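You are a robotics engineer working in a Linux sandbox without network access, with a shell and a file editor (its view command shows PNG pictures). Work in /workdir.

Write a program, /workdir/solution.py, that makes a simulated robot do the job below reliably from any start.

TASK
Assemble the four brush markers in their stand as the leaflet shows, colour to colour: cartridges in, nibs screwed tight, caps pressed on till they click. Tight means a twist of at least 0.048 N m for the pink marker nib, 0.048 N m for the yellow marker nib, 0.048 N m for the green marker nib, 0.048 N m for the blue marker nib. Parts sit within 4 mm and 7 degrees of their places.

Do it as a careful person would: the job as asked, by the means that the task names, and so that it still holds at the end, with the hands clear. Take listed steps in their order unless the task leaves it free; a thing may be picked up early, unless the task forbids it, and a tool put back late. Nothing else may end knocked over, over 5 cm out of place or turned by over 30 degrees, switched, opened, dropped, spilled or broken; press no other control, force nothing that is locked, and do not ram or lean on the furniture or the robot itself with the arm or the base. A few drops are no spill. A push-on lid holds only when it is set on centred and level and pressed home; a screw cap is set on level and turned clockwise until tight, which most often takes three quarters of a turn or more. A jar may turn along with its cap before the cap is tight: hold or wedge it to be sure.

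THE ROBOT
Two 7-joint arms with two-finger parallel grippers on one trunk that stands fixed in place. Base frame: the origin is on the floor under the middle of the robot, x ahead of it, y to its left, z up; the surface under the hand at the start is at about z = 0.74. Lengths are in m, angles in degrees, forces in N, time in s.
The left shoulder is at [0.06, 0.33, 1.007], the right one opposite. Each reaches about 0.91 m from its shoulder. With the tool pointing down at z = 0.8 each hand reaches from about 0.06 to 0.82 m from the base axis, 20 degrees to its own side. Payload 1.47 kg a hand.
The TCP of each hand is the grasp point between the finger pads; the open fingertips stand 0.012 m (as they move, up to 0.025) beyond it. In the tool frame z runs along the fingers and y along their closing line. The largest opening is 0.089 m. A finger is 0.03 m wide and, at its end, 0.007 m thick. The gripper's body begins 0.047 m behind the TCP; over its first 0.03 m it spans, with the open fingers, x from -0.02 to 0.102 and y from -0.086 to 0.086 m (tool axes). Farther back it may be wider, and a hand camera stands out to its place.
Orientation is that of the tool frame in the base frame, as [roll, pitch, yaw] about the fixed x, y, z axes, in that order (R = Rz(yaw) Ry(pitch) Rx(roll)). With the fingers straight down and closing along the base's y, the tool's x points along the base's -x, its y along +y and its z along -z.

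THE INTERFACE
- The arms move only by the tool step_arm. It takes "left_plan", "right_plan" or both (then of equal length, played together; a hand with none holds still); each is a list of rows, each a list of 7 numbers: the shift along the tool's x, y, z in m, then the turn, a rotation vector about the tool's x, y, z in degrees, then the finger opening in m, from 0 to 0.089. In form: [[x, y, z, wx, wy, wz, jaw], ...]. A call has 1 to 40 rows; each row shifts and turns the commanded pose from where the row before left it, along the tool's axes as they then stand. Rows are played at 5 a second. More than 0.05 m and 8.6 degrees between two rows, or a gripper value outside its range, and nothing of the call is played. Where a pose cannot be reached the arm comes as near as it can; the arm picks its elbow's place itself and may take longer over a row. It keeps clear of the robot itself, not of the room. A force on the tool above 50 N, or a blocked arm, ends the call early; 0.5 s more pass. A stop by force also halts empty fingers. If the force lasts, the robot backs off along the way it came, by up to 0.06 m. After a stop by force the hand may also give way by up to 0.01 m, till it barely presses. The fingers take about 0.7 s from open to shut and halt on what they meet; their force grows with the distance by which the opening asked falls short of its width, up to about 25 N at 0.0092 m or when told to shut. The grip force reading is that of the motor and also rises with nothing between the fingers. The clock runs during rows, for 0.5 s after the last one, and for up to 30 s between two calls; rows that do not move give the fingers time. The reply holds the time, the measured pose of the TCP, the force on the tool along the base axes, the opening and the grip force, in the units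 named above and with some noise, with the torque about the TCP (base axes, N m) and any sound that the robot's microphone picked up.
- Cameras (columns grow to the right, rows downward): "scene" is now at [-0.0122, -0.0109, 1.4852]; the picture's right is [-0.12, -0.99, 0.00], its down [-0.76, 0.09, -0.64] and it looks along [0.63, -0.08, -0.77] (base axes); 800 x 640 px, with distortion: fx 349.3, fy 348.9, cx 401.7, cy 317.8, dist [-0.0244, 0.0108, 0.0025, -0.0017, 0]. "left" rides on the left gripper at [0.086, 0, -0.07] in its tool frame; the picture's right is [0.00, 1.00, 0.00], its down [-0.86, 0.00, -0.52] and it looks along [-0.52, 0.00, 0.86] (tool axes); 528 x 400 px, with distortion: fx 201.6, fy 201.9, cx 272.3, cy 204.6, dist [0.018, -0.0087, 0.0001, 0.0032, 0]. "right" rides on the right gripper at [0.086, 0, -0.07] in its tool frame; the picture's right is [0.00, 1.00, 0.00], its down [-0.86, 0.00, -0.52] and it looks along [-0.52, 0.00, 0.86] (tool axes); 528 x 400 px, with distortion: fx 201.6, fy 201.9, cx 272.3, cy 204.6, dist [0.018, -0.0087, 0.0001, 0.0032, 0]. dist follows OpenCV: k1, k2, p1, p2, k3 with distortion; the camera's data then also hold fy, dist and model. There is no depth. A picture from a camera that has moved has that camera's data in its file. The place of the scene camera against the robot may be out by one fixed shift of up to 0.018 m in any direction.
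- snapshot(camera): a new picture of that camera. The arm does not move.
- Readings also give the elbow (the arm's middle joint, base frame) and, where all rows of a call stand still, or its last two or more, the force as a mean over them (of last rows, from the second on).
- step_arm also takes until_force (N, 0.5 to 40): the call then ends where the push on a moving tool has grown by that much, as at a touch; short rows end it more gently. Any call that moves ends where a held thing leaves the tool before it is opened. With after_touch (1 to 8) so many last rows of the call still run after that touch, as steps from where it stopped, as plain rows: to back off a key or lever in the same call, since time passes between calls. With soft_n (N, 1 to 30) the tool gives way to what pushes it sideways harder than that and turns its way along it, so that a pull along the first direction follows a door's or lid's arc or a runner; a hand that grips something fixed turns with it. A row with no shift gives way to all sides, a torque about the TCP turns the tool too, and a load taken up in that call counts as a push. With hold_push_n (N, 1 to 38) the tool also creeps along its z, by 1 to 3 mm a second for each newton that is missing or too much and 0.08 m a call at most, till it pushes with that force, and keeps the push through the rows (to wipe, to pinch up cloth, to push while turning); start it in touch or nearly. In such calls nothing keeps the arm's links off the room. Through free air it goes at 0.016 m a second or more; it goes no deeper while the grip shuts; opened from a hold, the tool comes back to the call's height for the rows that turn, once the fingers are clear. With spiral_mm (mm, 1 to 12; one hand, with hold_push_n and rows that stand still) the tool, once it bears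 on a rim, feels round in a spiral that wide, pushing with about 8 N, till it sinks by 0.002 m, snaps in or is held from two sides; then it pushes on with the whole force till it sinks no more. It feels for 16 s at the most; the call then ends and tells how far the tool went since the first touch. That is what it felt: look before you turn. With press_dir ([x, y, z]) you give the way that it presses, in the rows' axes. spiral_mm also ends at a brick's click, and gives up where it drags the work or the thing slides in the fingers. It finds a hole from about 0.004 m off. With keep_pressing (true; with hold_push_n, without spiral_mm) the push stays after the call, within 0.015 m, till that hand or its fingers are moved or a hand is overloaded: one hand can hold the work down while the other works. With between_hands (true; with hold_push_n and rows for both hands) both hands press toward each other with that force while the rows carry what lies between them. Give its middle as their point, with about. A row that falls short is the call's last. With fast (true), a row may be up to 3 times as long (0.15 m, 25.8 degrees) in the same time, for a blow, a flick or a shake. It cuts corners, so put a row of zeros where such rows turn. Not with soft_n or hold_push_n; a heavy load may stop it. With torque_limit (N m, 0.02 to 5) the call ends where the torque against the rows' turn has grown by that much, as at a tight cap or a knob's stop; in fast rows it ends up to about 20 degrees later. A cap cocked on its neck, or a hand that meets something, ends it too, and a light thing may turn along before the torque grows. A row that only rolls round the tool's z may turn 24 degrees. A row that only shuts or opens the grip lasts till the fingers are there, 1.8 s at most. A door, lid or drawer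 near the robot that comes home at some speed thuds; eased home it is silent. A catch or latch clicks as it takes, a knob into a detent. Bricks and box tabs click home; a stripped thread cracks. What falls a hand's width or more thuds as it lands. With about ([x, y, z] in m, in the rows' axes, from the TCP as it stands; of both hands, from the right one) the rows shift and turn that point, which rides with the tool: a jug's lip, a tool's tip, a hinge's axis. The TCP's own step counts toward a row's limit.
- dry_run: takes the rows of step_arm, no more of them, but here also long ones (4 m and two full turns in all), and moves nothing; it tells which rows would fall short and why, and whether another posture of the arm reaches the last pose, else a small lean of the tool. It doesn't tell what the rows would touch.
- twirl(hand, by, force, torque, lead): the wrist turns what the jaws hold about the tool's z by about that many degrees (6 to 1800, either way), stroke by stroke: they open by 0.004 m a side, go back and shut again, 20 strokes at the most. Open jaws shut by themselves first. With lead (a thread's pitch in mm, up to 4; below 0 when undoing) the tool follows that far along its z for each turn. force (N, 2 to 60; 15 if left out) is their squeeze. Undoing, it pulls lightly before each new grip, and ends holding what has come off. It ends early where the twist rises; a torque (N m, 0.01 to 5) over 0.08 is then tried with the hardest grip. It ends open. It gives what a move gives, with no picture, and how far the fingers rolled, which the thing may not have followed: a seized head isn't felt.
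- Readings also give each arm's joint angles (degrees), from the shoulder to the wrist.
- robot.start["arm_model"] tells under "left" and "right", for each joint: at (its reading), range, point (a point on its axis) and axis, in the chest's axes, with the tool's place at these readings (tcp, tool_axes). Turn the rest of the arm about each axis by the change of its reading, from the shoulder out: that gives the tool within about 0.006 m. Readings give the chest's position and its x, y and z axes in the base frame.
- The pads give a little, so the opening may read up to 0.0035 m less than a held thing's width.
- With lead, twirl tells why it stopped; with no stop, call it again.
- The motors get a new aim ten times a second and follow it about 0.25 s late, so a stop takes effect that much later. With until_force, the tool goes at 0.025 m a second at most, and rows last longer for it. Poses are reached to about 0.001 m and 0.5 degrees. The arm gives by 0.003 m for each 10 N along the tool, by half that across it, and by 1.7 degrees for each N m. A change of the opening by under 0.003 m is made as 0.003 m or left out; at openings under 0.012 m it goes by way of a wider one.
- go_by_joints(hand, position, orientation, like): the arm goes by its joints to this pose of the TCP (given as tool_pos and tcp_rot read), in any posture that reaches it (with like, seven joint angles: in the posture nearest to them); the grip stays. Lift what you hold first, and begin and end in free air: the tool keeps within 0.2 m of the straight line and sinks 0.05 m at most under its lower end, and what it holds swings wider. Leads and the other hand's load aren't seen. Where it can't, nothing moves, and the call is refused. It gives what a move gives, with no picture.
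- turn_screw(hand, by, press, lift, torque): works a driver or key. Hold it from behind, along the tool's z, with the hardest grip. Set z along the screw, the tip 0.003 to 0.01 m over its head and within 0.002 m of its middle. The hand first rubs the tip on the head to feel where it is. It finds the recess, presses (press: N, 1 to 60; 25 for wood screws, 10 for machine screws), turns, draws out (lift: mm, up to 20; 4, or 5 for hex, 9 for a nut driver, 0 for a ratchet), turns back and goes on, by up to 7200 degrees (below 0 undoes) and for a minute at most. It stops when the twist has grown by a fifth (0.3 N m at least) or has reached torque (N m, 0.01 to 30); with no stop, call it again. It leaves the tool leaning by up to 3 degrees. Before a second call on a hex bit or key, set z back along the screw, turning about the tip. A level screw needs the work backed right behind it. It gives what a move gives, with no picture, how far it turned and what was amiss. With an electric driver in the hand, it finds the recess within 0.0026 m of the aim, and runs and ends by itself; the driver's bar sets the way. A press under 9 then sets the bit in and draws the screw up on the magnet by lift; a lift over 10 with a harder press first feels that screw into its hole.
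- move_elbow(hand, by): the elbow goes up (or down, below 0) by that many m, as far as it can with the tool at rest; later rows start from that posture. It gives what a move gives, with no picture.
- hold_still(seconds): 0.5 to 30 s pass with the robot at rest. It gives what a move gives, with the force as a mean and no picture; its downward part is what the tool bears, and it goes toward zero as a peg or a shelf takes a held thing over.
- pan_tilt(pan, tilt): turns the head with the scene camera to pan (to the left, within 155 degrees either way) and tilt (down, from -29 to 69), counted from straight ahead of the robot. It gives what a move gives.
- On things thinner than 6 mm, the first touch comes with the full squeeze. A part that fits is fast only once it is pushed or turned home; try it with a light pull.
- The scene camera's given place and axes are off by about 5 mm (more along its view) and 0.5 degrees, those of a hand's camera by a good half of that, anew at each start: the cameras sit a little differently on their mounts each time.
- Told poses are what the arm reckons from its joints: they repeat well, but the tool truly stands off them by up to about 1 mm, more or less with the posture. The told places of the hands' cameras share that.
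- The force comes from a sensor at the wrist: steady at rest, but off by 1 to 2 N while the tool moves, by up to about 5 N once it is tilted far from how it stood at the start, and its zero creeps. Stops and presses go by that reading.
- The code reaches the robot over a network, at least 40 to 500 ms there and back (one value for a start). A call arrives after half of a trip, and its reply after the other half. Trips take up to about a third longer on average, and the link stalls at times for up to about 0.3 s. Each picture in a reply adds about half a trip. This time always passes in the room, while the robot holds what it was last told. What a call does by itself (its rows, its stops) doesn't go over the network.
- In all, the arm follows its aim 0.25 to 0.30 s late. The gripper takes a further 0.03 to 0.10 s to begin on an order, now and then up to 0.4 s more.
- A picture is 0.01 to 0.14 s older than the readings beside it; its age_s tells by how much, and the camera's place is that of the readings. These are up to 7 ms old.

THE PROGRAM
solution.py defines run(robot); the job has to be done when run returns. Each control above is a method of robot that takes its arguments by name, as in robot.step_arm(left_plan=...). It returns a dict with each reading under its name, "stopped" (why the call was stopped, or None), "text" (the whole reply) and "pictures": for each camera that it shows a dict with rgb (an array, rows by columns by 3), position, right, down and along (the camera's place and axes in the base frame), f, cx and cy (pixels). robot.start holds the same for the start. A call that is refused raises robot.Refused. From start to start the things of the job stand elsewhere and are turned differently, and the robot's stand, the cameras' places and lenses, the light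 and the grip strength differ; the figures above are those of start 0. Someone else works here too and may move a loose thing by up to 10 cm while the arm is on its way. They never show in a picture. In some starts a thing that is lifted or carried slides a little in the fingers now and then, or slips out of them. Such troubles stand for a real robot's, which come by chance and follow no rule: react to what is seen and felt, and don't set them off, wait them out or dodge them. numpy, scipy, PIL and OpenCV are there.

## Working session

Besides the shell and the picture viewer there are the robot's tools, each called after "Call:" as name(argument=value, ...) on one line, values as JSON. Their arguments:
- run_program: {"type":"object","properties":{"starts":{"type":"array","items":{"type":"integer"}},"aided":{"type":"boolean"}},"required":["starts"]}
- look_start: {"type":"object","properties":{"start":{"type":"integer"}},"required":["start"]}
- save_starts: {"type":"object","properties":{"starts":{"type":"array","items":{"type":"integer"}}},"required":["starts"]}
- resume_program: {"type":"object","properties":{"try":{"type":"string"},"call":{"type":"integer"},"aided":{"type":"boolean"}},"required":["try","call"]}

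Start 0 reads:
time_s: 0.0
left_tool_pos: [0.4604, 0.0527, 0.9952]
left_tcp_rot: [179.9, 0.0, -179.8]
left_ft_force: [0.0, 0.0, 0.0]
left_ft_torque: [0.0, 0.0, 0.0]
left_width: 0.0889
left_gripper_force: 0.1
left_joint angles: [26.7, 2.4, 8.2, 109.5, -0.4, 68.2, -144.8]
left_elbow: [0.114, 0.295, 1.2979]
right_tool_pos: [0.4012, -0.286, 1.1008]
right_tcp_rot: [180.0, 0.0, -179.9]
right_ft_force: [0.0, 0.0, 0.0]
right_ft_torque: [0.0, 0.0, 0.0]
right_width: 0.0889
right_gripper_force: 0.1
right_joint angles: [75.9, -43.2, -44.1, 117.6, -28.7, 95.6, -142.5]
right_elbow: [0.0538, -0.507, 1.2461]
chest position: [0.0, 0.0002, 1.0071]
chest axes: [[1.0, 0.0004, 0.0], [-0.0004, 1.0, 0.0], [0.0, 0.0, 1.0]]
head pan, tilt: [-6.9, 50.3]
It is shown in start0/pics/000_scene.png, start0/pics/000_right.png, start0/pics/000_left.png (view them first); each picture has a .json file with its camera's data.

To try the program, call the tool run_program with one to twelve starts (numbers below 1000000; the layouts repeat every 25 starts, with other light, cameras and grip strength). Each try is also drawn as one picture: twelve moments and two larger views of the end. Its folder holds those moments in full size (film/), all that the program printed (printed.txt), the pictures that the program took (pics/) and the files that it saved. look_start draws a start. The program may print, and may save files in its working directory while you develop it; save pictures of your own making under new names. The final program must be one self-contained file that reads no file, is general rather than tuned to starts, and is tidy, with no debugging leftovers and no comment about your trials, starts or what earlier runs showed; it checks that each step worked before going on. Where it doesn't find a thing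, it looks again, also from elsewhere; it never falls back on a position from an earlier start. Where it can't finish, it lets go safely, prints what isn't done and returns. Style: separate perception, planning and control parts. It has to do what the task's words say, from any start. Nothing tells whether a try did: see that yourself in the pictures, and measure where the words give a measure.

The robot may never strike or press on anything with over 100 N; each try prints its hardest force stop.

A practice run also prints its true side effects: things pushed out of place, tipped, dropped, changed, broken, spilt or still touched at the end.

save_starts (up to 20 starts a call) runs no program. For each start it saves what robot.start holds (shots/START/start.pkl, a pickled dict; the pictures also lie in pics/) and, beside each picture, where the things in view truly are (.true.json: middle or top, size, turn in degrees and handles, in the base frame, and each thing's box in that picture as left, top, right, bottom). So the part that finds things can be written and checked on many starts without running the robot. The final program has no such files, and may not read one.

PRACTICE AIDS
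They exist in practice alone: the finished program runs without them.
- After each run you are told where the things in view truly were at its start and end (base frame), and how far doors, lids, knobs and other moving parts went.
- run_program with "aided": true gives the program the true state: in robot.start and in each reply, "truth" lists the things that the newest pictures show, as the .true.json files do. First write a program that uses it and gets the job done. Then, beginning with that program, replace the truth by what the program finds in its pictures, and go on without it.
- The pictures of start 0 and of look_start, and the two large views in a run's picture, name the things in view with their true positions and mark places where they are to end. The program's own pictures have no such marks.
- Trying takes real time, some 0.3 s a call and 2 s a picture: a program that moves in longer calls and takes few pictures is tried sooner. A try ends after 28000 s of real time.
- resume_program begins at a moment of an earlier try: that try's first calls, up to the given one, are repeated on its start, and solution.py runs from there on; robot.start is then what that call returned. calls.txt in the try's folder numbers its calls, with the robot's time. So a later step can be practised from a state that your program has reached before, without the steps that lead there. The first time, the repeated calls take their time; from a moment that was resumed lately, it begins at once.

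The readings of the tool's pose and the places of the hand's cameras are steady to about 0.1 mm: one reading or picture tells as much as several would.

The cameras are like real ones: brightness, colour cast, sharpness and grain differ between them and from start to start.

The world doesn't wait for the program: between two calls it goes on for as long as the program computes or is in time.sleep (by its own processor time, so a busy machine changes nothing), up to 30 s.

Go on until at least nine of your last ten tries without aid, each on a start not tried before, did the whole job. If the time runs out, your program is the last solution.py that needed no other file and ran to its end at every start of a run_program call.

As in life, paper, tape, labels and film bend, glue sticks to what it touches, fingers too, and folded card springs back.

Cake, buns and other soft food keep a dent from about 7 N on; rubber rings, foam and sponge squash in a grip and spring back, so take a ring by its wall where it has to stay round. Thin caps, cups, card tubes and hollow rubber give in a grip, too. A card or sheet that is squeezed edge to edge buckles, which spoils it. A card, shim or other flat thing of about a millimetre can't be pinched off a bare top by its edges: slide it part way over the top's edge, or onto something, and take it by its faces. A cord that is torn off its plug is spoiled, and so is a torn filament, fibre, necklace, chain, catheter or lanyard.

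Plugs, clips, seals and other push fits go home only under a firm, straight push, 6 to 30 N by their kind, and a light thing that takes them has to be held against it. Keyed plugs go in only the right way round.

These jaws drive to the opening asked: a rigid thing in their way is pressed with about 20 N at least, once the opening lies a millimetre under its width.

```bash
cd /workdir; ls -laR . | head -50; for f in start0/pics/*.json; do echo $f; cat $f; echo; done; nproc; free -g; python3 -V
```

```text
.:
total 16
drwxr-xr-x  4 agent agent 4096 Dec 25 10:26 .
drwxr-xr-x 22 root  root  4096 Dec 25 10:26 ..
drwxr-xr-x  2 agent agent 4096 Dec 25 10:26 pics
drwxr-xr-x  3 agent agent 4096 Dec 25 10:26 start0

./pics:
total 8
drwxr-xr-x 2 agent agent 4096 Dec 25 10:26 .
drwxr-xr-x 4 agent agent 4096 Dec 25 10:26 ..

./start0:
total 12
drwxr-xr-x 3 agent agent 4096 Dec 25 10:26 .
drwxr-xr-x 4 agent agent 4096 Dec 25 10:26 ..
drwxr-xr-x 2 agent agent 4096 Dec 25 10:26 pics

./start0/pics:
total 1356
drwxr-xr-x 2 agent agent   4096 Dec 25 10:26 .
drwxr-xr-x 3 agent agent   4096 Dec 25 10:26 ..
-rw-r--r-- 1 agent agent    269 Jan  1  1970 000_left.json
-rw-r--r-- 1 agent agent 290414 Jan  1  1970 000_left.png
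-rw-r--r-- 1 agent agent    272 Jan  1  1970 000_right.json
-rw-r--r-- 1 agent agent 344224 Jan  1  1970 000_right.png
-rw-r--r-- 1 agent agent    278 Jan  1  1970 000_scene.json
-rw-r--r-- 1 agent agent 728897 Jan  1  1970 000_scene.png
start0/pics/000_left.json
{"position": [0.3738, 0.052, 1.0653], "right": [-0.003, 1.0, 0.0026], "down": [0.856, 0.0013, 0.5169], "along": [0.5169, 0.0038, -0.8561], "f": 201.6, "cx": 272.3, "cy": 204.6, "fy": 201.9, "dist": [0.018, -0.0087, 0.0001, 0.0032, 0], "model": "radial", "age_s": 0.037}
start0/pics/000_right.json
{"position": [0.3143, -0.2858, 1.1702], "right": [-0.0013, 1.0, 0.001], "down": [0.8558, 0.0007, 0.5174], "along": [0.5174, 0.0015, -0.8557], "f": 201.6, "cx": 272.3, "cy": 204.6, "fy": 201.9, "dist": [0.018, -0.0087, 0.0001, 0.0032, 0], "model": "radial", "age_s": 0.046}
start0/pics/000_scene.json
{"position": [-0.0122, -0.0109, 1.4852], "right": [-0.1199, -0.9928, 0.0], "down": [-0.764, 0.0923, -0.6386], "along": [0.634, -0.0766, -0.7695], "f": 349.3, "cx": 401.7, "cy": 317.8, "fy": 348.9, "dist": [-0.0244, 0.0108, 0.0025, -0.0017, 0], "model": "radial", "age_s": 0.026}
2
               total        used        free      shared  buff/cache   available
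Mem:               3           0           3           0           0           3
Swap:              0           0           0
Python 3.13.15
```

View /workdir/start0/pics/000_scene.png

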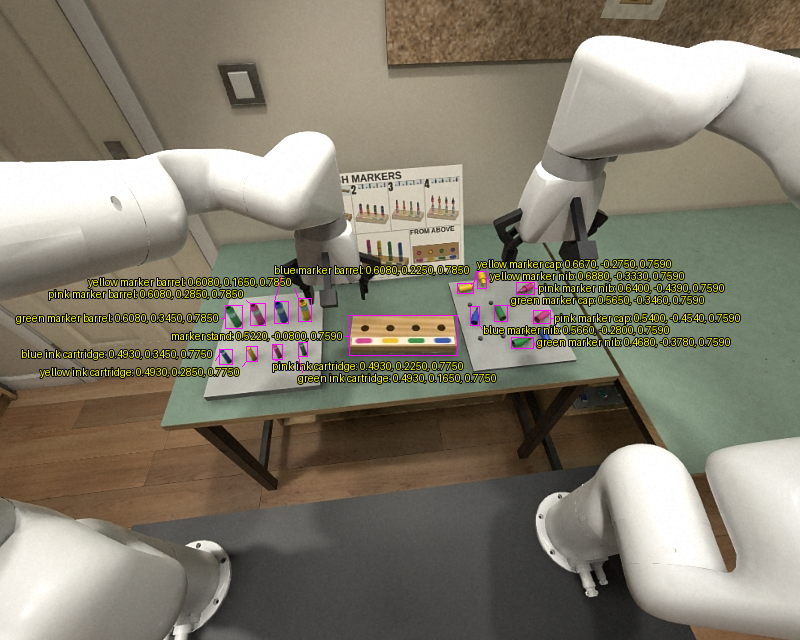

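View /workdir/start0/pics/000_left.png

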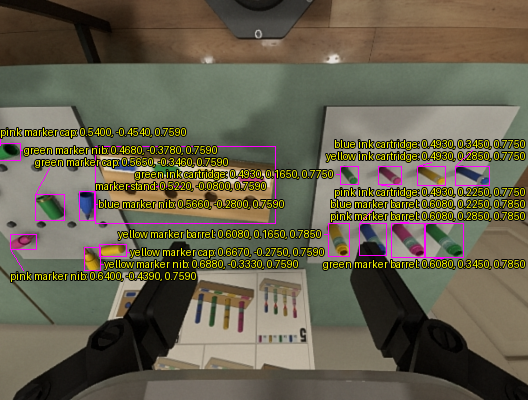

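View /workdir/start0/pics/000_right.png

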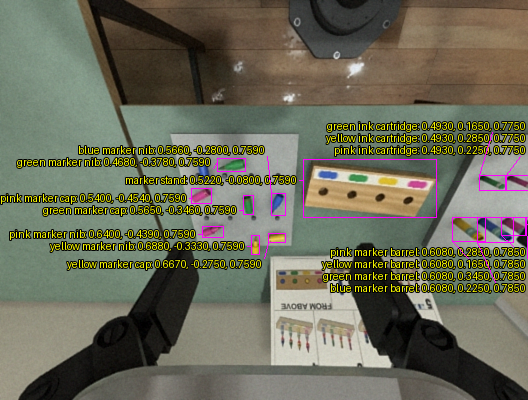

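Call:
save_starts(starts=[0,1,2,3,4,5,6,7,8,9,10,11,12])

```text
shots/0: start.pkl, pics/000_scene.true.json, pics/000_right.true.json, pics/000_left.true.json
shots/1: start.pkl, pics/000_scene.true.json, pics/000_right.true.json, pics/000_left.true.json
shots/2: start.pkl, pics/000_scene.true.json, pics/000_right.true.json, pics/000_left.true.json
shots/3: start.pkl, pics/000_scene.true.json, pics/000_right.true.json, pics/000_left.true.json
shots/4: start.pkl, pics/000_scene.true.json, pics/000_right.true.json, pics/000_left.true.json
shots/5: start.pkl, pics/000_scene.true.json, pics/000_right.true.json, pics/000_left.true.json
shots/6: start.pkl, pics/000_scene.true.json, pics/000_right.true.json, pics/000_left.true.json
shots/7: start.pkl, pics/000_scene.true.json, pics/000_right.true.json, pics/000_left.true.json
shots/8: start.pkl, pics/000_scene.true.json, pics/000_right.true.json, pics/000_left.true.json
shots/9: start.pkl, pics/000_scene.true.json, pics/000_right.true.json, pics/000_left.true.json
shots/10: start.pkl, pics/000_scene.true.json, pics/000_right.true.json, pics/000_left.true.json
shots/11: start.pkl, pics/000_scene.true.json, pics/000_right.true.json, pics/000_left.true.json
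shots/12: start.pkl, pics/000_scene.true.json, pics/000_right.true.json, pics/000_left.true.json
```

```bash
cd /workdir; ls shots/0 shots/0/pics; cat shots/0/pics/000_scene.true.json; python3 -c "
import pickle
d=pickle.load(open('shots/0/start.pkl','rb'))
for k,v in d.items():
    if k=='pictures':
        for c,p in v.items(): print(c,{a:(b if a!='rgb' else b.shape) for a,b in p.items()})
    else: print(k,repr(v))
"; pip list 2>/dev/null
```

```text
shots/0:
pics
start.pkl

shots/0/pics:
000_left.json
000_left.png
000_left.true.json
000_right.json
000_right.png
000_right.true.json
000_scene.json
000_scene.png
000_scene.true.json
{"time_s": 0.0, "things": [{"name": "marker stand", "centre": [0.522, -0.08, 0.759], "size": [0.26, 0.096, 0.038], "yaw": -96.0, "tilt": 0, "foot_top_z": [0.74, 0.778], "box": [349, 315, 457, 355]}, {"name": "pink marker barrel", "centre": [0.608, 0.285, 0.785], "size": [0.02, 0.02, 0.083], "yaw": -90.0, "tilt": 0, "foot_top_z": [0.744, 0.827], "box": [250, 303, 265, 325]}, {"name": "pink ink cartridge", "centre": [0.493, 0.225, 0.775], "size": [0.011, 0.011, 0.062], "yaw": -90.0, "tilt": 0, "foot_top_z": [0.744, 0.806], "box": [272, 344, 282, 359]}, {"name": "yellow marker barrel", "centre": [0.608, 0.165, 0.785], "size": [0.02, 0.02, 0.083], "yaw": -90.0, "tilt": 0, "foot_top_z": [0.744, 0.827], "box": [298, 298, 311, 321]}, {"name": "yellow ink cartridge", "centre": [0.493, 0.285, 0.775], "size": [0.011, 0.011, 0.062], "yaw": -90.0, "tilt": 0, "foot_top_z": [0.744, 0.806], "box": [246, 346, 257, 361]}, {"name": "green marker barrel", "centre": [0.608, 0.345, 0.785], "size": [0.02, 0.02, 0.083], "yaw": -90.0, "tilt": 0, "foot_top_z": [0.744, 0.827], "box": [225, 305, 242, 328]}, {"name": "green ink cartridge", "centre": [0.493, 0.165, 0.775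], "size": [0.011, 0.011, 0.062], "yaw": -90.0, "tilt": 0, "foot_top_z": [0.744, 0.806], "box": [298, 342, 307, 356]}, {"name": "blue marker barrel", "centre": [0.608, 0.225, 0.785], "size": [0.02, 0.02, 0.083], "yaw": -90.0, "tilt": 0, "foot_top_z": [0.744, 0.827], "box": [274, 301, 288, 323]}, {"name": "blue ink cartridge", "centre": [0.493, 0.345, 0.775], "size": [0.011, 0.011, 0.062], "yaw": -90.0, "tilt": 0, "foot_top_z": [0.744, 0.806], "box": [219, 349, 232, 364]}, {"name": "pink marker nib", "centre": [0.64, -0.439, 0.759], "size": [0.02, 0.02, 0.059], "yaw": 115.0, "tilt": 90, "foot_top_z": [0.749, 0.769], "box": [516, 282, 534, 294]}, {"name": "pink marker cap", "centre": [0.54, -0.454, 0.759], "size": [0.02, 0.02, 0.043], "yaw": 120.0, "tilt": 90, "foot_top_z": [0.749, 0.769], "box": [533, 310, 550, 323]}, {"name": "yellow marker nib", "centre": [0.688, -0.333, 0.759], "size": [0.02, 0.02, 0.059], "yaw": 179.0, "tilt": 90, "foot_top_z": [0.749, 0.769], "box": [477, 271, 486, 288]}, {"name": "yellow marker cap", "centre": [0.667, -0.275, 0.759], "size": [0.02, 0.02, 0.043], "yaw": -84.0, "tilt": 90, "foot_top_z": [0.749, 0.769], "box": [457, 283, 473, 293]}, {"name": "green marker nib", "centre": [0.468, -0.378, 0.759], "size": [0.02, 0.02, 0.059], "yaw": -82.0, "tilt": 90, "foot_top_z": [0.749, 0.769], "box": [511, 337, 533, 348]}, {"name": "green marker cap", "centre": [0.565, -0.346, 0.759], "size": [0.02, 0.02, 0.043], "yaw": -170.0, "tilt": 90, "foot_top_z": [0.749, 0.769], "box": [494, 305, 507, 321]}, {"name": "blue marker nib", "centre": [0.566, -0.28, 0.759], "size": [0.02, 0.02, 0.059], "yaw": -29.0, "tilt": 90, "foot_top_z": [0.749, 0.769], "box": [470, 306, 479, 325]}]}stopped None
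text 'time_s: 0.0\nleft_tool_pos: [0.4604, 0.0527, 0.9952]\nleft_tcp_rot: [179.9, 0.0, -179.8]\nleft_ft_force: [0.0, 0.0, 0.0]\nleft_ft_torque: [0.0, 0.0, 0.0]\nleft_width: 0.0889\nleft_gripper_force: 0.1\nleft_joint angles: [26.7, 2.4, 8.2, 109.5, -0.4, 68.2, -144.8]\nleft_elbow: [0.114, 0.295, 1.2979]\nright_tool_pos: [0.4012, -0.286, 1.1008]\nright_tcp_rot: [180.0, 0.0, -179.9]\nright_ft_force: [0.0, 0.0, 0.0]\nright_ft_torque: [0.0, 0.0, 0.0]\nright_width: 0.0889\nright_gripper_force: 0.1\nright_joint angles: [75.9, -43.2, -44.1, 117.6, -28.7, 95.6, -142.5]\nright_elbow: [0.0538, -0.507, 1.2461]\nchest position: [0.0, 0.0002, 1.0071]\nchest axes: [[1.0, 0.0004, 0.0], [-0.0004, 1.0, 0.0], [0.0, 0.0, 1.0]]\nhead pan, tilt: [-6.9, 50.3]'
time_s 0.0
left_tool_pos [0.4604, 0.0527, 0.9952]
left_tcp_rot [179.9, 0.0, -179.8]
left_ft_force [0.0, 0.0, 0.0]
left_ft_torque [0.0, 0.0, 0.0]
left_width 0.0889
left_gripper_force 0.1
left_joint angles [26.7, 2.4, 8.2, 109.5, -0.4, 68.2, -144.8]
left_elbow [0.114, 0.295, 1.2979]
right_tool_pos [0.4012, -0.286, 1.1008]
right_tcp_rot [180.0, 0.0, -179.9]
right_ft_force [0.0, 0.0, 0.0]
right_ft_torque [0.0, 0.0, 0.0]
right_width 0.0889
right_gripper_force 0.1
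right_joint angles [75.9, -43.2, -44.1, 117.6, -28.7, 95.6, -142.5]
right_elbow [0.0538, -0.507, 1.2461]
chest position [0.0, 0.0002, 1.0071]
chest axes [[1.0, 0.0004, 0.0], [-0.0004, 1.0, 0.0], [0.0, 0.0, 1.0]]
head pan, tilt [-6.9, 50.3]
scene {'position': array([-0.0122, -0.0109,  1.4852]), 'right': array([-0.1199, -0.9928,  0.    ]), 'down': array([-0.764 ,  0.0923, -0.6386]), 'along': array([ 0.634 , -0.0766, -0.7695]), 'f': 349.3, 'cx': 401.7, 'cy': 317.8, 'fy': 348.9, 'dist': array([-0.0244,  0.0108,  0.0025, -0.0017,  0.    ]), 'model': 'radial', 'age_s': 0.026, 'rgb': (640, 800, 3)}
right {'position': array([ 0.3143, -0.2858,  1.1702]), 'right': array([-0.0013,  1.    ,  0.001 ]), 'down': array([8.558e-01, 7.000e-04, 5.174e-01]), 'along': array([ 0.5174,  0.0015, -0.8557]), 'f': 201.6, 'cx': 272.3, 'cy': 204.6, 'fy': 201.9, 'dist': array([ 0.018 , -0.0087,  0.0001,  0.0032,  0.    ]), 'model': 'radial', 'age_s': 0.046, 'rgb': (400, 528, 3)}
left {'position': array([0.3738, 0.052 , 1.0653]), 'right': array([-0.003 ,  1.    ,  0.0026]), 'down': array([0.856 , 0.0013, 0.5169]), 'along': array([ 0.5169,  0.0038, -0.8561]), 'f': 201.6, 'cx': 272.3, 'cy': 204.6, 'fy': 201.9, 'dist': array([ 0.018 , -0.0087,  0.0001,  0.0032,  0.    ]), 'model': 'radial', 'age_s': 0.037, 'rgb': (400, 528, 3)}
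arm_model {'left': {'at': [26.66, 2.38, 8.23, 109.47, -0.4, 68.23, -144.77], 'range': [[-175.0, 175.0], [-116.0, 118.0], [-175.0, 175.0], [-3.0, 181.0], [-175.0, 175.0], [-95.0, 178.0], [-175.0, 175.0]], 'point': [[0.06, 0.33, 0.0], [0.06, 0.33, 0.0], [0.0709, 0.3245, 0.2927], [0.1139, 0.2945, 0.2906], [0.3982, 0.0959, 0.2352], [0.3982, 0.0959, 0.2352], [0.4604, 0.0524, 0.1381]], 'axis': [[0.0, 0.0, -1.0], [0.4487, 0.8937, 0.0], [-0.0371, 0.0186, -0.9991], [0.5719, 0.8203, -0.0059], [-0.7602, 0.5327, 0.3718], [0.5741, 0.8188, 0.0005], [0.0004, -0.001, 1.0]], 'slides': [False, False, False, False, False, False, False], 'tcp': [0.4603, 0.0526, -0.0117], 'tool_axes': [[-1.0, -0.0035, 0.0004], [-0.0035, 1.0, 0.001], [-0.0004, 0.001, -1.0]]}, 'right': {'at': [75.92, -43.24, -44.12, 117.6, -28.65, 95.63, -142.46], 'range': [[-175.0, 175.0], [-116.0, 118.0], [-175.0, 175.0], [-3.0, 181.0], [-175.0, 175.0], [-95.0, 178.0], [-175.0, 175.0]], 'point': [[0.06, -0.33, 0.0], [0.06, -0.33, 0.0], [0.0112, -0.5247, 0.2135], [0.0533, -0.5069, 0.2393], [0.3407, -0.3324, 0.3406], [0.3407, -0.3324, 0.3406], [0.4009, -0.286, 0.2436]], 'axis': [[0.0, 0.0, 1.0], [-0.97, 0.2432, 0.0], [-0.1666, -0.6645, 0.7285], [-0.573, 0.6665, 0.4769], [0.7883, 0.6074, 0.0983], [-0.6103, 0.7921, -0.0003], [0.0003, -0.0002, -1.0]], 'slides': [False, False, False, False, False, False, False], 'tcp': [0.4009, -0.2861, 0.0938], 'tool_axes': [[-1.0, -0.0013, -0.0003], [-0.0013, 1.0, -0.0002], [0.0003, -0.0002, -1.0]]}}
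```

```bash
cd /workdir; mkdir -p dev; cat > dev/list.py <<'E'
import json,glob,sys,pickle
for s in range(13):
    T={}
    for f in glob.glob(f'shots/{s}/pics/*.true.json'):
        for t in json.load(open(f))['things']: T[t['name']]=t
    d=pickle.load(open(f'shots/{s}/start.pkl','rb'))
    print('== start',s,d['left_tool_pos'],d['left_tcp_rot'],d['right_tool_pos'],d['right_tcp_rot'],d['head pan, tilt'],d['chest position'])
    for n in sorted(T,key=lambda n:n.split()[-1]):
        t=T[n]; print('  ',n.ljust(22),t['centre'],t['size'],t['yaw'],t['tilt'],t['foot_top_z'])
E
python3 dev/list.py; python3 -c "
import numpy,scipy,cv2,PIL;print(numpy.__version__,scipy.__version__,cv2.__version__,PIL.__version__)
import matplotlib"
```

```text
== start 0 [0.4604, 0.0527, 0.9952] [179.9, 0.0, -179.8] [0.4012, -0.286, 1.1008] [180.0, 0.0, -179.9] [-6.9, 50.3] [0.0, 0.0002, 1.0071]
   pink marker barrel     [0.608, 0.285, 0.785] [0.02, 0.02, 0.083] -90.0 0 [0.744, 0.827]
   yellow marker barrel   [0.608, 0.165, 0.785] [0.02, 0.02, 0.083] -90.0 0 [0.744, 0.827]
   green marker barrel    [0.608, 0.345, 0.785] [0.02, 0.02, 0.083] -90.0 0 [0.744, 0.827]
   blue marker barrel     [0.608, 0.225, 0.785] [0.02, 0.02, 0.083] -90.0 0 [0.744, 0.827]
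   pink marker cap        [0.54, -0.454, 0.759] [0.02, 0.02, 0.043] 120.0 90 [0.749, 0.769]
   yellow marker cap      [0.667, -0.275, 0.759] [0.02, 0.02, 0.043] -84.0 90 [0.749, 0.769]
   green marker cap       [0.565, -0.346, 0.759] [0.02, 0.02, 0.043] -170.0 90 [0.749, 0.769]
   pink ink cartridge     [0.493, 0.225, 0.775] [0.011, 0.011, 0.062] -90.0 0 [0.744, 0.806]
   yellow ink cartridge   [0.493, 0.285, 0.775] [0.011, 0.011, 0.062] -90.0 0 [0.744, 0.806]
   green ink cartridge    [0.493, 0.165, 0.775] [0.011, 0.011, 0.062] -90.0 0 [0.744, 0.806]
   blue ink cartridge     [0.493, 0.345, 0.775] [0.011, 0.011, 0.062] -90.0 0 [0.744, 0.806]
   pink marker nib        [0.64, -0.439, 0.759] [0.02, 0.02, 0.059] 115.0 90 [0.749, 0.769]
   yellow marker nib      [0.688, -0.333, 0.759] [0.02, 0.02, 0.059] 179.0 90 [0.749, 0.769]
   green marker nib       [0.468, -0.378, 0.759] [0.02, 0.02, 0.059] -82.0 90 [0.749, 0.769]
   blue marker nib        [0.566, -0.28, 0.759] [0.02, 0.02, 0.059] -29.0 90 [0.749, 0.769]
   marker stand           [0.522, -0.08, 0.759] [0.26, 0.096, 0.038] -96.0 0 [0.74, 0.778]
== start 1 [0.4314, 0.1682, 1.0427] [-180.0, 0.0, -179.9] [0.4221, -0.2703, 1.0385] [-179.9, 0.0, 179.9] [-0.2, 47.1] [0.0001, 0.0002, 1.007]
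   pink marker barrel     [0.758, 0.335, 0.785] [0.02, 0.02, 0.083] -90.0 0 [0.744, 0.827]
   yellow marker barrel   [0.758, 0.215, 0.785] [0.02, 0.02, 0.083] -90.0 0 [0.744, 0.827]
   green marker barrel    [0.758, 0.395, 0.785] [0.02, 0.02, 0.083] -90.0 0 [0.744, 0.827]
   blue marker barrel     [0.758, 0.275, 0.785] [0.02, 0.02, 0.083] -90.0 0 [0.744, 0.827]
   pink marker cap        [0.756, -0.368, 0.77] [0.02, 0.02, 0.043] -96.0 0 [0.749, 0.792]
   yellow marker cap      [0.755, -0.274, 0.759] [0.02, 0.02, 0.043] 72.0 90 [0.749, 0.769]
   green marker cap       [0.697, -0.389, 0.759] [0.02, 0.02, 0.043] 87.0 90 [0.745, 0.772]
   pink ink cartridge     [0.643, 0.275, 0.775] [0.011, 0.011, 0.062] -90.0 0 [0.744, 0.806]
   yellow ink cartridge   [0.643, 0.335, 0.775] [0.011, 0.011, 0.062] -90.0 0 [0.744, 0.806]
   green ink cartridge    [0.643, 0.215, 0.775] [0.011, 0.011, 0.062] -90.0 0 [0.744, 0.806]
   blue ink cartridge     [0.643, 0.395, 0.775] [0.011, 0.011, 0.062] -90.0 0 [0.744, 0.806]
   pink marker nib        [0.643, -0.283, 0.759] [0.02, 0.02, 0.059] -44.0 90 [0.747, 0.77]
   yellow marker nib      [0.62, -0.441, 0.759] [0.02, 0.02, 0.059] -32.0 90 [0.747, 0.77]
   green marker nib       [0.701, -0.32, 0.759] [0.02, 0.02, 0.059] 36.0 90 [0.746, 0.772]
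   blue marker nib        [0.615, -0.325, 0.759] [0.02, 0.02, 0.059] 81.0 90 [0.747, 0.771]
   marker stand           [0.693, -0.017, 0.759] [0.26, 0.096, 0.038] -99.0 0 [0.74, 0.778]
== start 2 [0.462, 0.036, 0.9993] [179.8, 0.1, 179.9] [0.3698, -0.278, 1.0728] [-180.0, 0.0, -179.9] [-2.9, 53.5] [-0.0001, 0.0, 1.007]
   pink marker barrel     [0.608, 0.285, 0.785] [0.02, 0.02, 0.083] -90.0 0 [0.744, 0.827]
   yellow marker barrel   [0.608, 0.165, 0.785] [0.02, 0.02, 0.083] -90.0 0 [0.744, 0.827]
   green marker barrel    [0.608, 0.345, 0.785] [0.02, 0.02, 0.083] -90.0 0 [0.744, 0.827]
   blue marker barrel     [0.608, 0.225, 0.785] [0.02, 0.02, 0.083] -90.0 0 [0.744, 0.827]
   pink marker cap        [0.533, -0.431, 0.759] [0.02, 0.02, 0.043] 59.0 90 [0.747, 0.77]
   yellow marker cap      [0.484, -0.473, 0.759] [0.02, 0.02, 0.043] 174.0 90 [0.747, 0.77]
   green marker cap       [0.518, -0.296, 0.759] [0.02, 0.02, 0.043] 45.0 90 [0.746, 0.772]
   pink ink cartridge     [0.493, 0.225, 0.775] [0.011, 0.011, 0.062] -90.0 0 [0.744, 0.806]
   yellow ink cartridge   [0.493, 0.285, 0.775] [0.011, 0.011, 0.062] -90.0 0 [0.744, 0.806]
   green ink cartridge    [0.493, 0.165, 0.775] [0.011, 0.011, 0.062] -90.0 0 [0.744, 0.806]
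   blue ink cartridge     [0.493, 0.345, 0.775] [0.011, 0.011, 0.062] -90.0 0 [0.744, 0.806]
   pink marker nib        [0.437, -0.457, 0.759] [0.02, 0.02, 0.059] 49.0 90 [0.747, 0.77]
   yellow marker nib      [0.649, -0.359, 0.759] [0.02, 0.02, 0.059] -157.0 90 [0.745, 0.773]
   green marker nib       [0.605, -0.384, 0.759] [0.02, 0.02, 0.059] -154.0 90 [0.749, 0.769]
   blue marker nib        [0.49, -0.432, 0.759] [0.02, 0.02, 0.059] -137.0 90 [0.747, 0.77]
   marker stand           [0.554, -0.057, 0.759] [0.26, 0.096, 0.038] -88.0 0 [0.74, 0.778]
== start 3 [0.3845, 0.0741, 1.0856] [180.0, 0.0, -180.0] [0.4444, -0.3746, 1.0502] [-180.0, 0.0, 179.9] [-6.0, 48.0] [0.0001, -0.0, 1.007]
   pink marker barrel     [0.658, 0.285, 0.785] [0.02, 0.02, 0.083] -90.0 0 [0.744, 0.827]
   yellow marker barrel   [0.658, 0.165, 0.785] [0.02, 0.02, 0.083] -90.0 0 [0.744, 0.827]
   green marker barrel    [0.658, 0.345, 0.785] [0.02, 0.02, 0.083] -90.0 0 [0.744, 0.827]
   blue marker barrel     [0.658, 0.225, 0.785] [0.02, 0.02, 0.083] -90.0 0 [0.744, 0.827]
   pink marker cap        [0.725, -0.377, 0.759] [0.02, 0.02, 0.043] 91.0 90 [0.747, 0.77]
   yellow marker cap      [0.543, -0.309, 0.759] [0.02, 0.02, 0.043] -108.0 90 [0.746, 0.772]
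   green marker cap       [0.525, -0.452, 0.759] [0.02, 0.02, 0.043] -13.0 90 [0.745, 0.773]
   pink ink cartridge     [0.543, 0.225, 0.775] [0.011, 0.011, 0.062] -90.0 0 [0.744, 0.806]
   yellow ink cartridge   [0.543, 0.285, 0.775] [0.011, 0.011, 0.062] -90.0 0 [0.744, 0.806]
   green ink cartridge    [0.543, 0.165, 0.775] [0.011, 0.011, 0.062] -90.0 0 [0.744, 0.806]
   blue ink cartridge     [0.543, 0.345, 0.775] [0.011, 0.011, 0.062] -90.0 0 [0.744, 0.806]
   pink marker nib        [0.737, -0.458, 0.759] [0.02, 0.02, 0.059] 137.0 90 [0.747, 0.77]
   yellow marker nib      [0.615, -0.339, 0.759] [0.02, 0.02, 0.059] 170.0 90 [0.746, 0.772]
   green marker nib       [0.635, -0.283, 0.759] [0.02, 0.02, 0.059] -114.0 90 [0.747, 0.77]
   blue marker nib        [0.662, -0.471, 0.759] [0.02, 0.02, 0.059] 23.0 90 [0.749, 0.769]
   marker stand           [0.618, -0.055, 0.759] [0.26, 0.096, 0.038] -90.0 0 [0.74, 0.778]
== start 4 [0.4434, 0.1307, 1.0619] [180.0, -0.1, -180.0] [0.4244, -0.2653, 1.0637] [-180.0, 0.0, 180.0] [1.8, 48.7] [-0.0001, 0.0, 1.007]
   pink marker barrel     [0.658, 0.385, 0.785] [0.02, 0.02, 0.083] -90.0 0 [0.744, 0.827]
   yellow marker barrel   [0.658, 0.265, 0.785] [0.02, 0.02, 0.083] -90.0 0 [0.744, 0.827]
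   green marker barrel    [0.658, 0.445, 0.785] [0.02, 0.02, 0.083] -90.0 0 [0.744, 0.827]
   blue marker barrel     [0.658, 0.325, 0.785] [0.02, 0.02, 0.083] -90.0 0 [0.744, 0.827]
   pink marker cap        [0.573, -0.233, 0.759] [0.02, 0.02, 0.043] 159.0 90 [0.747, 0.77]
   yellow marker cap      [0.496, -0.366, 0.759] [0.02, 0.02, 0.043] 167.0 90 [0.748, 0.77]
   green marker cap       [0.608, -0.277, 0.759] [0.02, 0.02, 0.043] -67.0 90 [0.746, 0.771]
   pink ink cartridge     [0.543, 0.325, 0.775] [0.011, 0.011, 0.062] -90.0 0 [0.744, 0.806]
   yellow ink cartridge   [0.543, 0.385, 0.775] [0.011, 0.011, 0.062] -90.0 0 [0.744, 0.806]
   green ink cartridge    [0.543, 0.265, 0.775] [0.011, 0.011, 0.062] -90.0 0 [0.744, 0.806]
   blue ink cartridge     [0.543, 0.445, 0.775] [0.011, 0.011, 0.062] -90.0 0 [0.744, 0.806]
   pink marker nib        [0.715, -0.236, 0.759] [0.02, 0.02, 0.059] 123.0 90 [0.747, 0.77]
   yellow marker nib      [0.588, -0.356, 0.759] [0.02, 0.02, 0.059] 120.0 90 [0.749, 0.769]
   green marker nib       [0.711, -0.364, 0.759] [0.02, 0.02, 0.059] 27.0 90 [0.749, 0.769]
   blue marker nib        [0.499, -0.23, 0.759] [0.02, 0.02, 0.059] -83.0 90 [0.749, 0.769]
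   marker stand           [0.6, 0.019, 0.759] [0.26, 0.096, 0.038] -92.0 0 [0.74, 0.778]
== start 5 [0.495, 0.0315, 1.073] [-180.0, 0.1, 180.0] [0.411, -0.3233, 1.0784] [179.9, 0.0, 180.0] [-1.7, 54.3] [0.0001, -0.0, 1.007]
   pink marker barrel     [0.558, 0.285, 0.785] [0.02, 0.02, 0.083] -90.0 0 [0.744, 0.827]
   yellow marker barrel   [0.558, 0.165, 0.785] [0.02, 0.02, 0.083] -90.0 0 [0.744, 0.827]
   green marker barrel    [0.558, 0.345, 0.785] [0.02, 0.02, 0.083] -90.0 0 [0.744, 0.827]
   blue marker barrel     [0.558, 0.225, 0.785] [0.02, 0.02, 0.083] -90.0 0 [0.744, 0.827]
   pink marker cap        [0.492, -0.302, 0.759] [0.02, 0.02, 0.043] 66.0 90 [0.749, 0.769]
   yellow marker cap      [0.388, -0.301, 0.759] [0.02, 0.02, 0.043] -15.0 90 [0.749, 0.769]
   green marker cap       [0.408, -0.34, 0.759] [0.02, 0.02, 0.043] -135.0 90 [0.749, 0.769]
   pink ink cartridge     [0.443, 0.225, 0.775] [0.011, 0.011, 0.062] -90.0 0 [0.744, 0.806]
   yellow ink cartridge   [0.443, 0.285, 0.775] [0.011, 0.011, 0.062] -90.0 0 [0.744, 0.806]
   green ink cartridge    [0.443, 0.165, 0.775] [0.011, 0.011, 0.062] -90.0 0 [0.744, 0.806]
   blue ink cartridge     [0.443, 0.345, 0.775] [0.011, 0.011, 0.062] -90.0 0 [0.744, 0.806]
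   pink marker nib        [0.593, -0.432, 0.759] [0.02, 0.02, 0.059] -156.0 90 [0.749, 0.769]
   yellow marker nib      [0.617, -0.386, 0.759] [0.02, 0.02, 0.059] 161.0 90 [0.749, 0.769]
   green marker nib       [0.409, -0.451, 0.759] [0.02, 0.02, 0.059] -1.0 90 [0.749, 0.769]
   blue marker nib        [0.636, -0.477, 0.759] [0.02, 0.02, 0.059] 146.0 90 [0.749, 0.769]
   marker stand           [0.509, -0.081, 0.759] [0.26, 0.096, 0.038] -89.0 0 [0.74, 0.778]
== start 6 [0.3676, 0.1349, 1.093] [-180.0, 0.0, 180.0] [0.4754, -0.2266, 0.9975] [-180.0, 0.2, -179.8] [7.3, 53.3] [0.0001, -0.0, 1.007]
   pink marker barrel     [0.558, 0.385, 0.785] [0.02, 0.02, 0.083] -90.0 0 [0.744, 0.827]
   yellow marker barrel   [0.558, 0.265, 0.785] [0.02, 0.02, 0.083] -90.0 0 [0.744, 0.827]
   green marker barrel    [0.558, 0.445, 0.785] [0.02, 0.02, 0.083] -90.0 0 [0.744, 0.827]
   blue marker barrel     [0.558, 0.325, 0.785] [0.02, 0.02, 0.083] -90.0 0 [0.744, 0.827]
   pink marker cap        [0.502, -0.389, 0.759] [0.02, 0.02, 0.043] 93.0 90 [0.747, 0.77]
   yellow marker cap      [0.409, -0.362, 0.759] [0.02, 0.02, 0.043] 77.0 90 [0.745, 0.773]
   green marker cap       [0.453, -0.321, 0.759] [0.02, 0.02, 0.043] 120.0 90 [0.746, 0.772]
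   pink ink cartridge     [0.443, 0.325, 0.775] [0.011, 0.011, 0.062] -90.0 0 [0.744, 0.806]
   yellow ink cartridge   [0.443, 0.385, 0.775] [0.011, 0.011, 0.062] -90.0 0 [0.744, 0.806]
   green ink cartridge    [0.443, 0.265, 0.775] [0.011, 0.011, 0.062] -90.0 0 [0.744, 0.806]
   blue ink cartridge     [0.443, 0.445, 0.775] [0.011, 0.011, 0.062] -90.0 0 [0.744, 0.806]
   pink marker nib        [0.544, -0.066, 0.75] [0.02, 0.02, 0.059] -65.0 90 [0.737, 0.762]
   yellow marker nib      [0.537, -0.315, 0.759] [0.02, 0.02, 0.059] 139.0 90 [0.745, 0.772]
   green marker nib       [0.624, -0.31, 0.759] [0.02, 0.02, 0.059] 88.0 90 [0.748, 0.769]
   blue marker nib        [0.64, -0.269, 0.759] [0.02, 0.02, 0.059] 75.0 90 [0.746, 0.771]
   marker stand           [0.482, 0.019, 0.759] [0.26, 0.096, 0.038] -98.0 0 [0.74, 0.778]
== start 7 [0.387, 0.0593, 1.0935] [179.9, 0.0, 180.0] [0.4625, -0.3933, 1.071] [-180.0, 0.1, -179.9] [-6.9, 50.4] [0.0, 0.0001, 1.0071]
   pink marker barrel     [0.658, 0.235, 0.785] [0.02, 0.02, 0.083] -90.0 0 [0.744, 0.827]
   yellow marker barrel   [0.658, 0.115, 0.785] [0.02, 0.02, 0.083] -90.0 0 [0.744, 0.827]
   green marker barrel    [0.658, 0.295, 0.785] [0.02, 0.02, 0.083] -90.0 0 [0.744, 0.827]
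   blue marker barrel     [0.658, 0.175, 0.785] [0.02, 0.02, 0.083] -90.0 0 [0.744, 0.827]
   pink marker cap        [0.55, -0.417, 0.759] [0.02, 0.02, 0.043] -148.0 90 [0.747, 0.77]
   yellow marker cap      [0.656, -0.551, 0.759] [0.02, 0.02, 0.043] -130.0 90 [0.745, 0.772]
   green marker cap       [0.641, -0.436, 0.759] [0.02, 0.02, 0.043] -119.0 90 [0.746, 0.772]
   pink ink cartridge     [0.543, 0.175, 0.775] [0.011, 0.011, 0.062] -90.0 0 [0.744, 0.806]
   yellow ink cartridge   [0.543, 0.235, 0.775] [0.011, 0.011, 0.062] -90.0 0 [0.744, 0.806]
   green ink cartridge    [0.543, 0.115, 0.775] [0.011, 0.011, 0.062] -90.0 0 [0.744, 0.806]
   blue ink cartridge     [0.543, 0.295, 0.775] [0.011, 0.011, 0.062] -90.0 0 [0.744, 0.806]
   pink marker nib        [0.653, -0.478, 0.759] [0.02, 0.02, 0.059] 149.0 90 [0.747, 0.77]
   yellow marker nib      [0.652, -0.367, 0.759] [0.02, 0.02, 0.059] 78.0 90 [0.746, 0.772]
   green marker nib       [0.59, -0.489, 0.759] [0.02, 0.02, 0.059] 106.0 90 [0.746, 0.772]
   blue marker nib        [0.532, -0.359, 0.759] [0.02, 0.02, 0.059] -149.0 90 [0.749, 0.769]
   marker stand           [0.582, -0.122, 0.759] [0.26, 0.096, 0.038] -81.0 0 [0.74, 0.778]
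== start 8 [0.3736, 0.118, 1.093] [180.0, 0.0, -179.9] [0.4135, -0.2075, 1.0321] [180.0, 0.0, -179.9] [1.5, 46.3] [0.0001, 0.0001, 1.0069]
   pink marker barrel     [0.758, 0.435, 0.785] [0.02, 0.02, 0.083] -90.0 0 [0.744, 0.827]
   yellow marker barrel   [0.758, 0.315, 0.785] [0.02, 0.02, 0.083] -90.0 0 [0.744, 0.827]
   green marker barrel    [0.758, 0.495, 0.785] [0.02, 0.02, 0.083] -90.0 0 [0.744, 0.827]
   blue marker barrel     [0.758, 0.375, 0.785] [0.02, 0.02, 0.083] -90.0 0 [0.744, 0.827]
   pink marker cap        [0.599, -0.134, 0.759] [0.02, 0.02, 0.043] 67.0 90 [0.749, 0.769]
   yellow marker cap      [0.731, -0.285, 0.759] [0.02, 0.02, 0.043] 87.0 90 [0.749, 0.769]
   green marker cap       [0.603, -0.333, 0.759] [0.02, 0.02, 0.043] 16.0 90 [0.749, 0.769]
   pink ink cartridge     [0.643, 0.375, 0.775] [0.011, 0.011, 0.062] -90.0 0 [0.744, 0.806]
   yellow ink cartridge   [0.643, 0.435, 0.775] [0.011, 0.011, 0.062] -90.0 0 [0.744, 0.806]
   green ink cartridge    [0.643, 0.315, 0.775] [0.011, 0.011, 0.062] -90.0 0 [0.744, 0.806]
   blue ink cartridge     [0.643, 0.495, 0.775] [0.011, 0.011, 0.062] -90.0 0 [0.744, 0.806]
   pink marker nib        [0.808, -0.146, 0.759] [0.02, 0.02, 0.059] 89.0 90 [0.749, 0.769]
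   yellow marker nib      [0.804, -0.324, 0.759] [0.02, 0.02, 0.059] 165.0 90 [0.749, 0.769]
   green marker nib       [0.613, -0.28, 0.759] [0.02, 0.02, 0.059] 100.0 90 [0.749, 0.769]
   blue marker nib        [0.671, -0.339, 0.759] [0.02, 0.02, 0.059] 45.0 90 [0.749, 0.769]
   marker stand           [0.69, 0.078, 0.759] [0.26, 0.096, 0.038] -100.0 0 [0.74, 0.778]
== start 9 [0.439, 0.1471, 1.0548] [-180.0, 0.0, -179.9] [0.4297, -0.1724, 1.0743] [-180.0, 0.1, -180.0] [-0.7, 52.1] [0.0, -0.0002, 1.007]
   pink marker barrel     [0.558, 0.385, 0.785] [0.02, 0.02, 0.083] -90.0 0 [0.744, 0.827]
   yellow marker barrel   [0.558, 0.265, 0.785] [0.02, 0.02, 0.083] -90.0 0 [0.744, 0.827]
   green marker barrel    [0.558, 0.445, 0.785] [0.02, 0.02, 0.083] -90.0 0 [0.744, 0.827]
   blue marker barrel     [0.558, 0.325, 0.785] [0.02, 0.02, 0.083] -90.0 0 [0.744, 0.827]
   pink marker cap        [0.531, -0.348, 0.759] [0.02, 0.02, 0.043] -168.0 90 [0.749, 0.769]
   yellow marker cap      [0.626, -0.273, 0.759] [0.02, 0.02, 0.043] -155.0 90 [0.749, 0.769]
   green marker cap       [0.566, -0.307, 0.759] [0.02, 0.02, 0.043] 167.0 90 [0.749, 0.769]
   pink ink cartridge     [0.443, 0.325, 0.775] [0.011, 0.011, 0.062] -90.0 0 [0.744, 0.806]
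   yellow ink cartridge   [0.443, 0.385, 0.775] [0.011, 0.011, 0.062] -90.0 0 [0.744, 0.806]
   green ink cartridge    [0.443, 0.265, 0.775] [0.011, 0.011, 0.062] -90.0 0 [0.744, 0.806]
   blue ink cartridge     [0.443, 0.445, 0.775] [0.011, 0.011, 0.062] -90.0 0 [0.744, 0.806]
   pink marker nib        [0.635, -0.215, 0.759] [0.02, 0.02, 0.059] 80.0 90 [0.749, 0.769]
   yellow marker nib      [0.46, -0.39, 0.759] [0.02, 0.02, 0.059] -140.0 90 [0.749, 0.769]
   green marker nib       [0.523, -0.386, 0.759] [0.02, 0.02, 0.059] 172.0 90 [0.749, 0.769]
   blue marker nib        [0.552, -0.207, 0.759] [0.02, 0.02, 0.059] 42.0 90 [0.749, 0.769]
   marker stand           [0.518, 0.045, 0.759] [0.26, 0.096, 0.038] -90.0 0 [0.74, 0.778]
== start 10 [0.4513, 0.1025, 1.0402] [179.9, -0.1, -180.0] [0.4924, -0.3242, 1.0171] [-180.0, 0.0, -179.9] [-1.1, 36.6] [0.0002, 0.0, 1.0069]
   pink marker barrel     [0.708, 0.285, 0.785] [0.02, 0.02, 0.083] -90.0 0 [0.744, 0.827]
   yellow marker barrel   [0.708, 0.165, 0.785] [0.02, 0.02, 0.083] -90.0 0 [0.744, 0.827]
   green marker barrel    [0.708, 0.345, 0.785] [0.02, 0.02, 0.083] -90.0 0 [0.744, 0.827]
   blue marker barrel     [0.708, 0.225, 0.785] [0.02, 0.02, 0.083] -90.0 0 [0.744, 0.827]
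   pink marker cap        [0.788, -0.49, 0.759] [0.02, 0.02, 0.043] 121.0 90 [0.747, 0.77]
   yellow marker cap      [0.617, -0.535, 0.75] [0.02, 0.02, 0.043] -71.0 90 [0.738, 0.762]
   green marker cap       [0.621, -0.297, 0.759] [0.02, 0.02, 0.043] 123.0 90 [0.747, 0.771]
   pink ink cartridge     [0.593, 0.225, 0.775] [0.011, 0.011, 0.062] -90.0 0 [0.744, 0.806]
   yellow ink cartridge   [0.593, 0.285, 0.775] [0.011, 0.011, 0.062] -90.0 0 [0.744, 0.806]
   green ink cartridge    [0.593, 0.165, 0.775] [0.011, 0.011, 0.062] -90.0 0 [0.744, 0.806]
   blue ink cartridge     [0.593, 0.345, 0.775] [0.011, 0.011, 0.062] -90.0 0 [0.744, 0.806]
   pink marker nib        [0.652, -0.355, 0.759] [0.02, 0.02, 0.059] 16.0 90 [0.747, 0.77]
   yellow marker nib      [0.544, -0.341, 0.759] [0.02, 0.02, 0.059] -5.0 90 [0.746, 0.771]
   green marker nib       [0.789, -0.328, 0.759] [0.02, 0.02, 0.059] 33.0 90 [0.746, 0.771]
   blue marker nib        [0.559, -0.437, 0.759] [0.02, 0.02, 0.059] -175.0 90 [0.747, 0.771]
   marker stand           [0.638, -0.063, 0.759] [0.26, 0.096, 0.038] -98.0 0 [0.74, 0.778]
== start 11 [0.3707, 0.1266, 1.0927] [179.7, 0.0, -180.0] [0.3409, -0.6154, 1.1] [-180.0, 0.0, -180.0] [3.6, 49.8] [0.0, 0.0001, 1.007]
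   pink marker barrel     [0.708, 0.385, 0.785] [0.02, 0.02, 0.083] -90.0 0 [0.744, 0.827]
   yellow marker barrel   [0.708, 0.265, 0.785] [0.02, 0.02, 0.083] -90.0 0 [0.744, 0.827]
   green marker barrel    [0.708, 0.445, 0.785] [0.02, 0.02, 0.083] -90.0 0 [0.744, 0.827]
   blue marker barrel     [0.708, 0.325, 0.785] [0.02, 0.02, 0.083] -90.0 0 [0.744, 0.827]
   pink marker cap        [0.648, -0.349, 0.759] [0.02, 0.02, 0.043] -17.0 90 [0.749, 0.769]
   yellow marker cap      [0.694, -0.215, 0.759] [0.02, 0.02, 0.043] 174.0 90 [0.749, 0.769]
   green marker cap       [0.75, -0.273, 0.759] [0.02, 0.02, 0.043] 140.0 90 [0.749, 0.769]
   pink ink cartridge     [0.593, 0.325, 0.775] [0.011, 0.011, 0.062] -90.0 0 [0.744, 0.806]
   yellow ink cartridge   [0.593, 0.385, 0.775] [0.011, 0.011, 0.062] -90.0 0 [0.744, 0.806]
   green ink cartridge    [0.593, 0.265, 0.775] [0.011, 0.011, 0.062] -90.0 0 [0.744, 0.806]
   blue ink cartridge     [0.593, 0.445, 0.775] [0.011, 0.011, 0.062] -90.0 0 [0.744, 0.806]
   pink marker nib        [0.548, -0.175, 0.759] [0.02, 0.02, 0.059] 8.0 90 [0.749, 0.769]
   yellow marker nib      [0.706, -0.336, 0.759] [0.02, 0.02, 0.059] 23.0 90 [0.749, 0.769]
   green marker nib       [0.628, -0.252, 0.759] [0.02, 0.02, 0.059] -86.0 90 [0.749, 0.769]
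   blue marker nib        [0.536, -0.377, 0.759] [0.02, 0.02, 0.059] 141.0 90 [0.749, 0.769]
   marker stand           [0.633, 0.027, 0.759] [0.26, 0.096, 0.038] -95.0 0 [0.74, 0.778]
== start 12 [0.4547, 0.0871, 0.9979] [-179.9, 0.1, -180.0] [0.3743, -0.271, 1.0821] [180.0, -0.1, -179.8] [-3.1, 48.5] [-0.0001, 0.0001, 1.0071]
   pink marker barrel     [0.708, 0.335, 0.785] [0.02, 0.02, 0.083] -90.0 0 [0.744, 0.827]
   yellow marker barrel   [0.708, 0.215, 0.785] [0.02, 0.02, 0.083] -90.0 0 [0.744, 0.827]
   green marker barrel    [0.708, 0.395, 0.785] [0.02, 0.02, 0.083] -90.0 0 [0.744, 0.827]
   blue marker barrel     [0.708, 0.275, 0.785] [0.02, 0.02, 0.083] -90.0 0 [0.744, 0.827]
   pink marker cap        [0.732, -0.331, 0.759] [0.02, 0.02, 0.043] 97.0 90 [0.747, 0.77]
   yellow marker cap      [0.655, -0.439, 0.759] [0.02, 0.02, 0.043] -67.0 90 [0.749, 0.769]
   green marker cap       [0.623, -0.282, 0.759] [0.02, 0.02, 0.043] 89.0 90 [0.745, 0.772]
   pink ink cartridge     [0.593, 0.275, 0.775] [0.011, 0.011, 0.062] -90.0 0 [0.744, 0.806]
   yellow ink cartridge   [0.593, 0.335, 0.775] [0.011, 0.011, 0.062] -90.0 0 [0.744, 0.806]
   green ink cartridge    [0.593, 0.215, 0.775] [0.011, 0.011, 0.062] -90.0 0 [0.744, 0.806]
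   blue ink cartridge     [0.593, 0.395, 0.775] [0.011, 0.011, 0.062] -90.0 0 [0.744, 0.806]
   pink marker nib        [0.724, -0.285, 0.759] [0.02, 0.02, 0.059] 114.0 90 [0.747, 0.77]
   yellow marker nib      [0.587, -0.244, 0.778] [0.02, 0.02, 0.059] -94.0 0 [0.749, 0.808]
   green marker nib       [0.668, -0.383, 0.759] [0.02, 0.02, 0.059] -11.0 90 [0.745, 0.773]
   blue marker nib        [0.742, -0.432, 0.759] [0.02, 0.02, 0.059] 164.0 90 [0.749, 0.769]
   marker stand           [0.631, -0.016, 0.759] [0.26, 0.096, 0.038] -103.0 0 [0.74, 0.778]
2.3.5 1.16.1 4.12.0 12.3.0Traceback (most recent call last):
  File "<string>", line 3, in <module>
    import matplotlib
ModuleNotFoundError: No module named 'matplotlib'
```

```bash
cd /workdir; python3 -c "
from PIL import Image
ims=[Image.open(f'shots/{s}/pics/000_scene.png').crop((100,120,700,440)) for s in range(1,13)]
W=Image.new('RGB',(1800,1280))
for i,m in enumerate(ims): W.paste(m,((i%3)*600,(i//3)*320))
W.save('dev/m.png')
Image.open('shots/0/pics/000_scene.png').crop((190,150,600,410)).resize((1640,1040),Image.BICUBIC).save('dev/m2.png')
"
```

```text
(no output)
```

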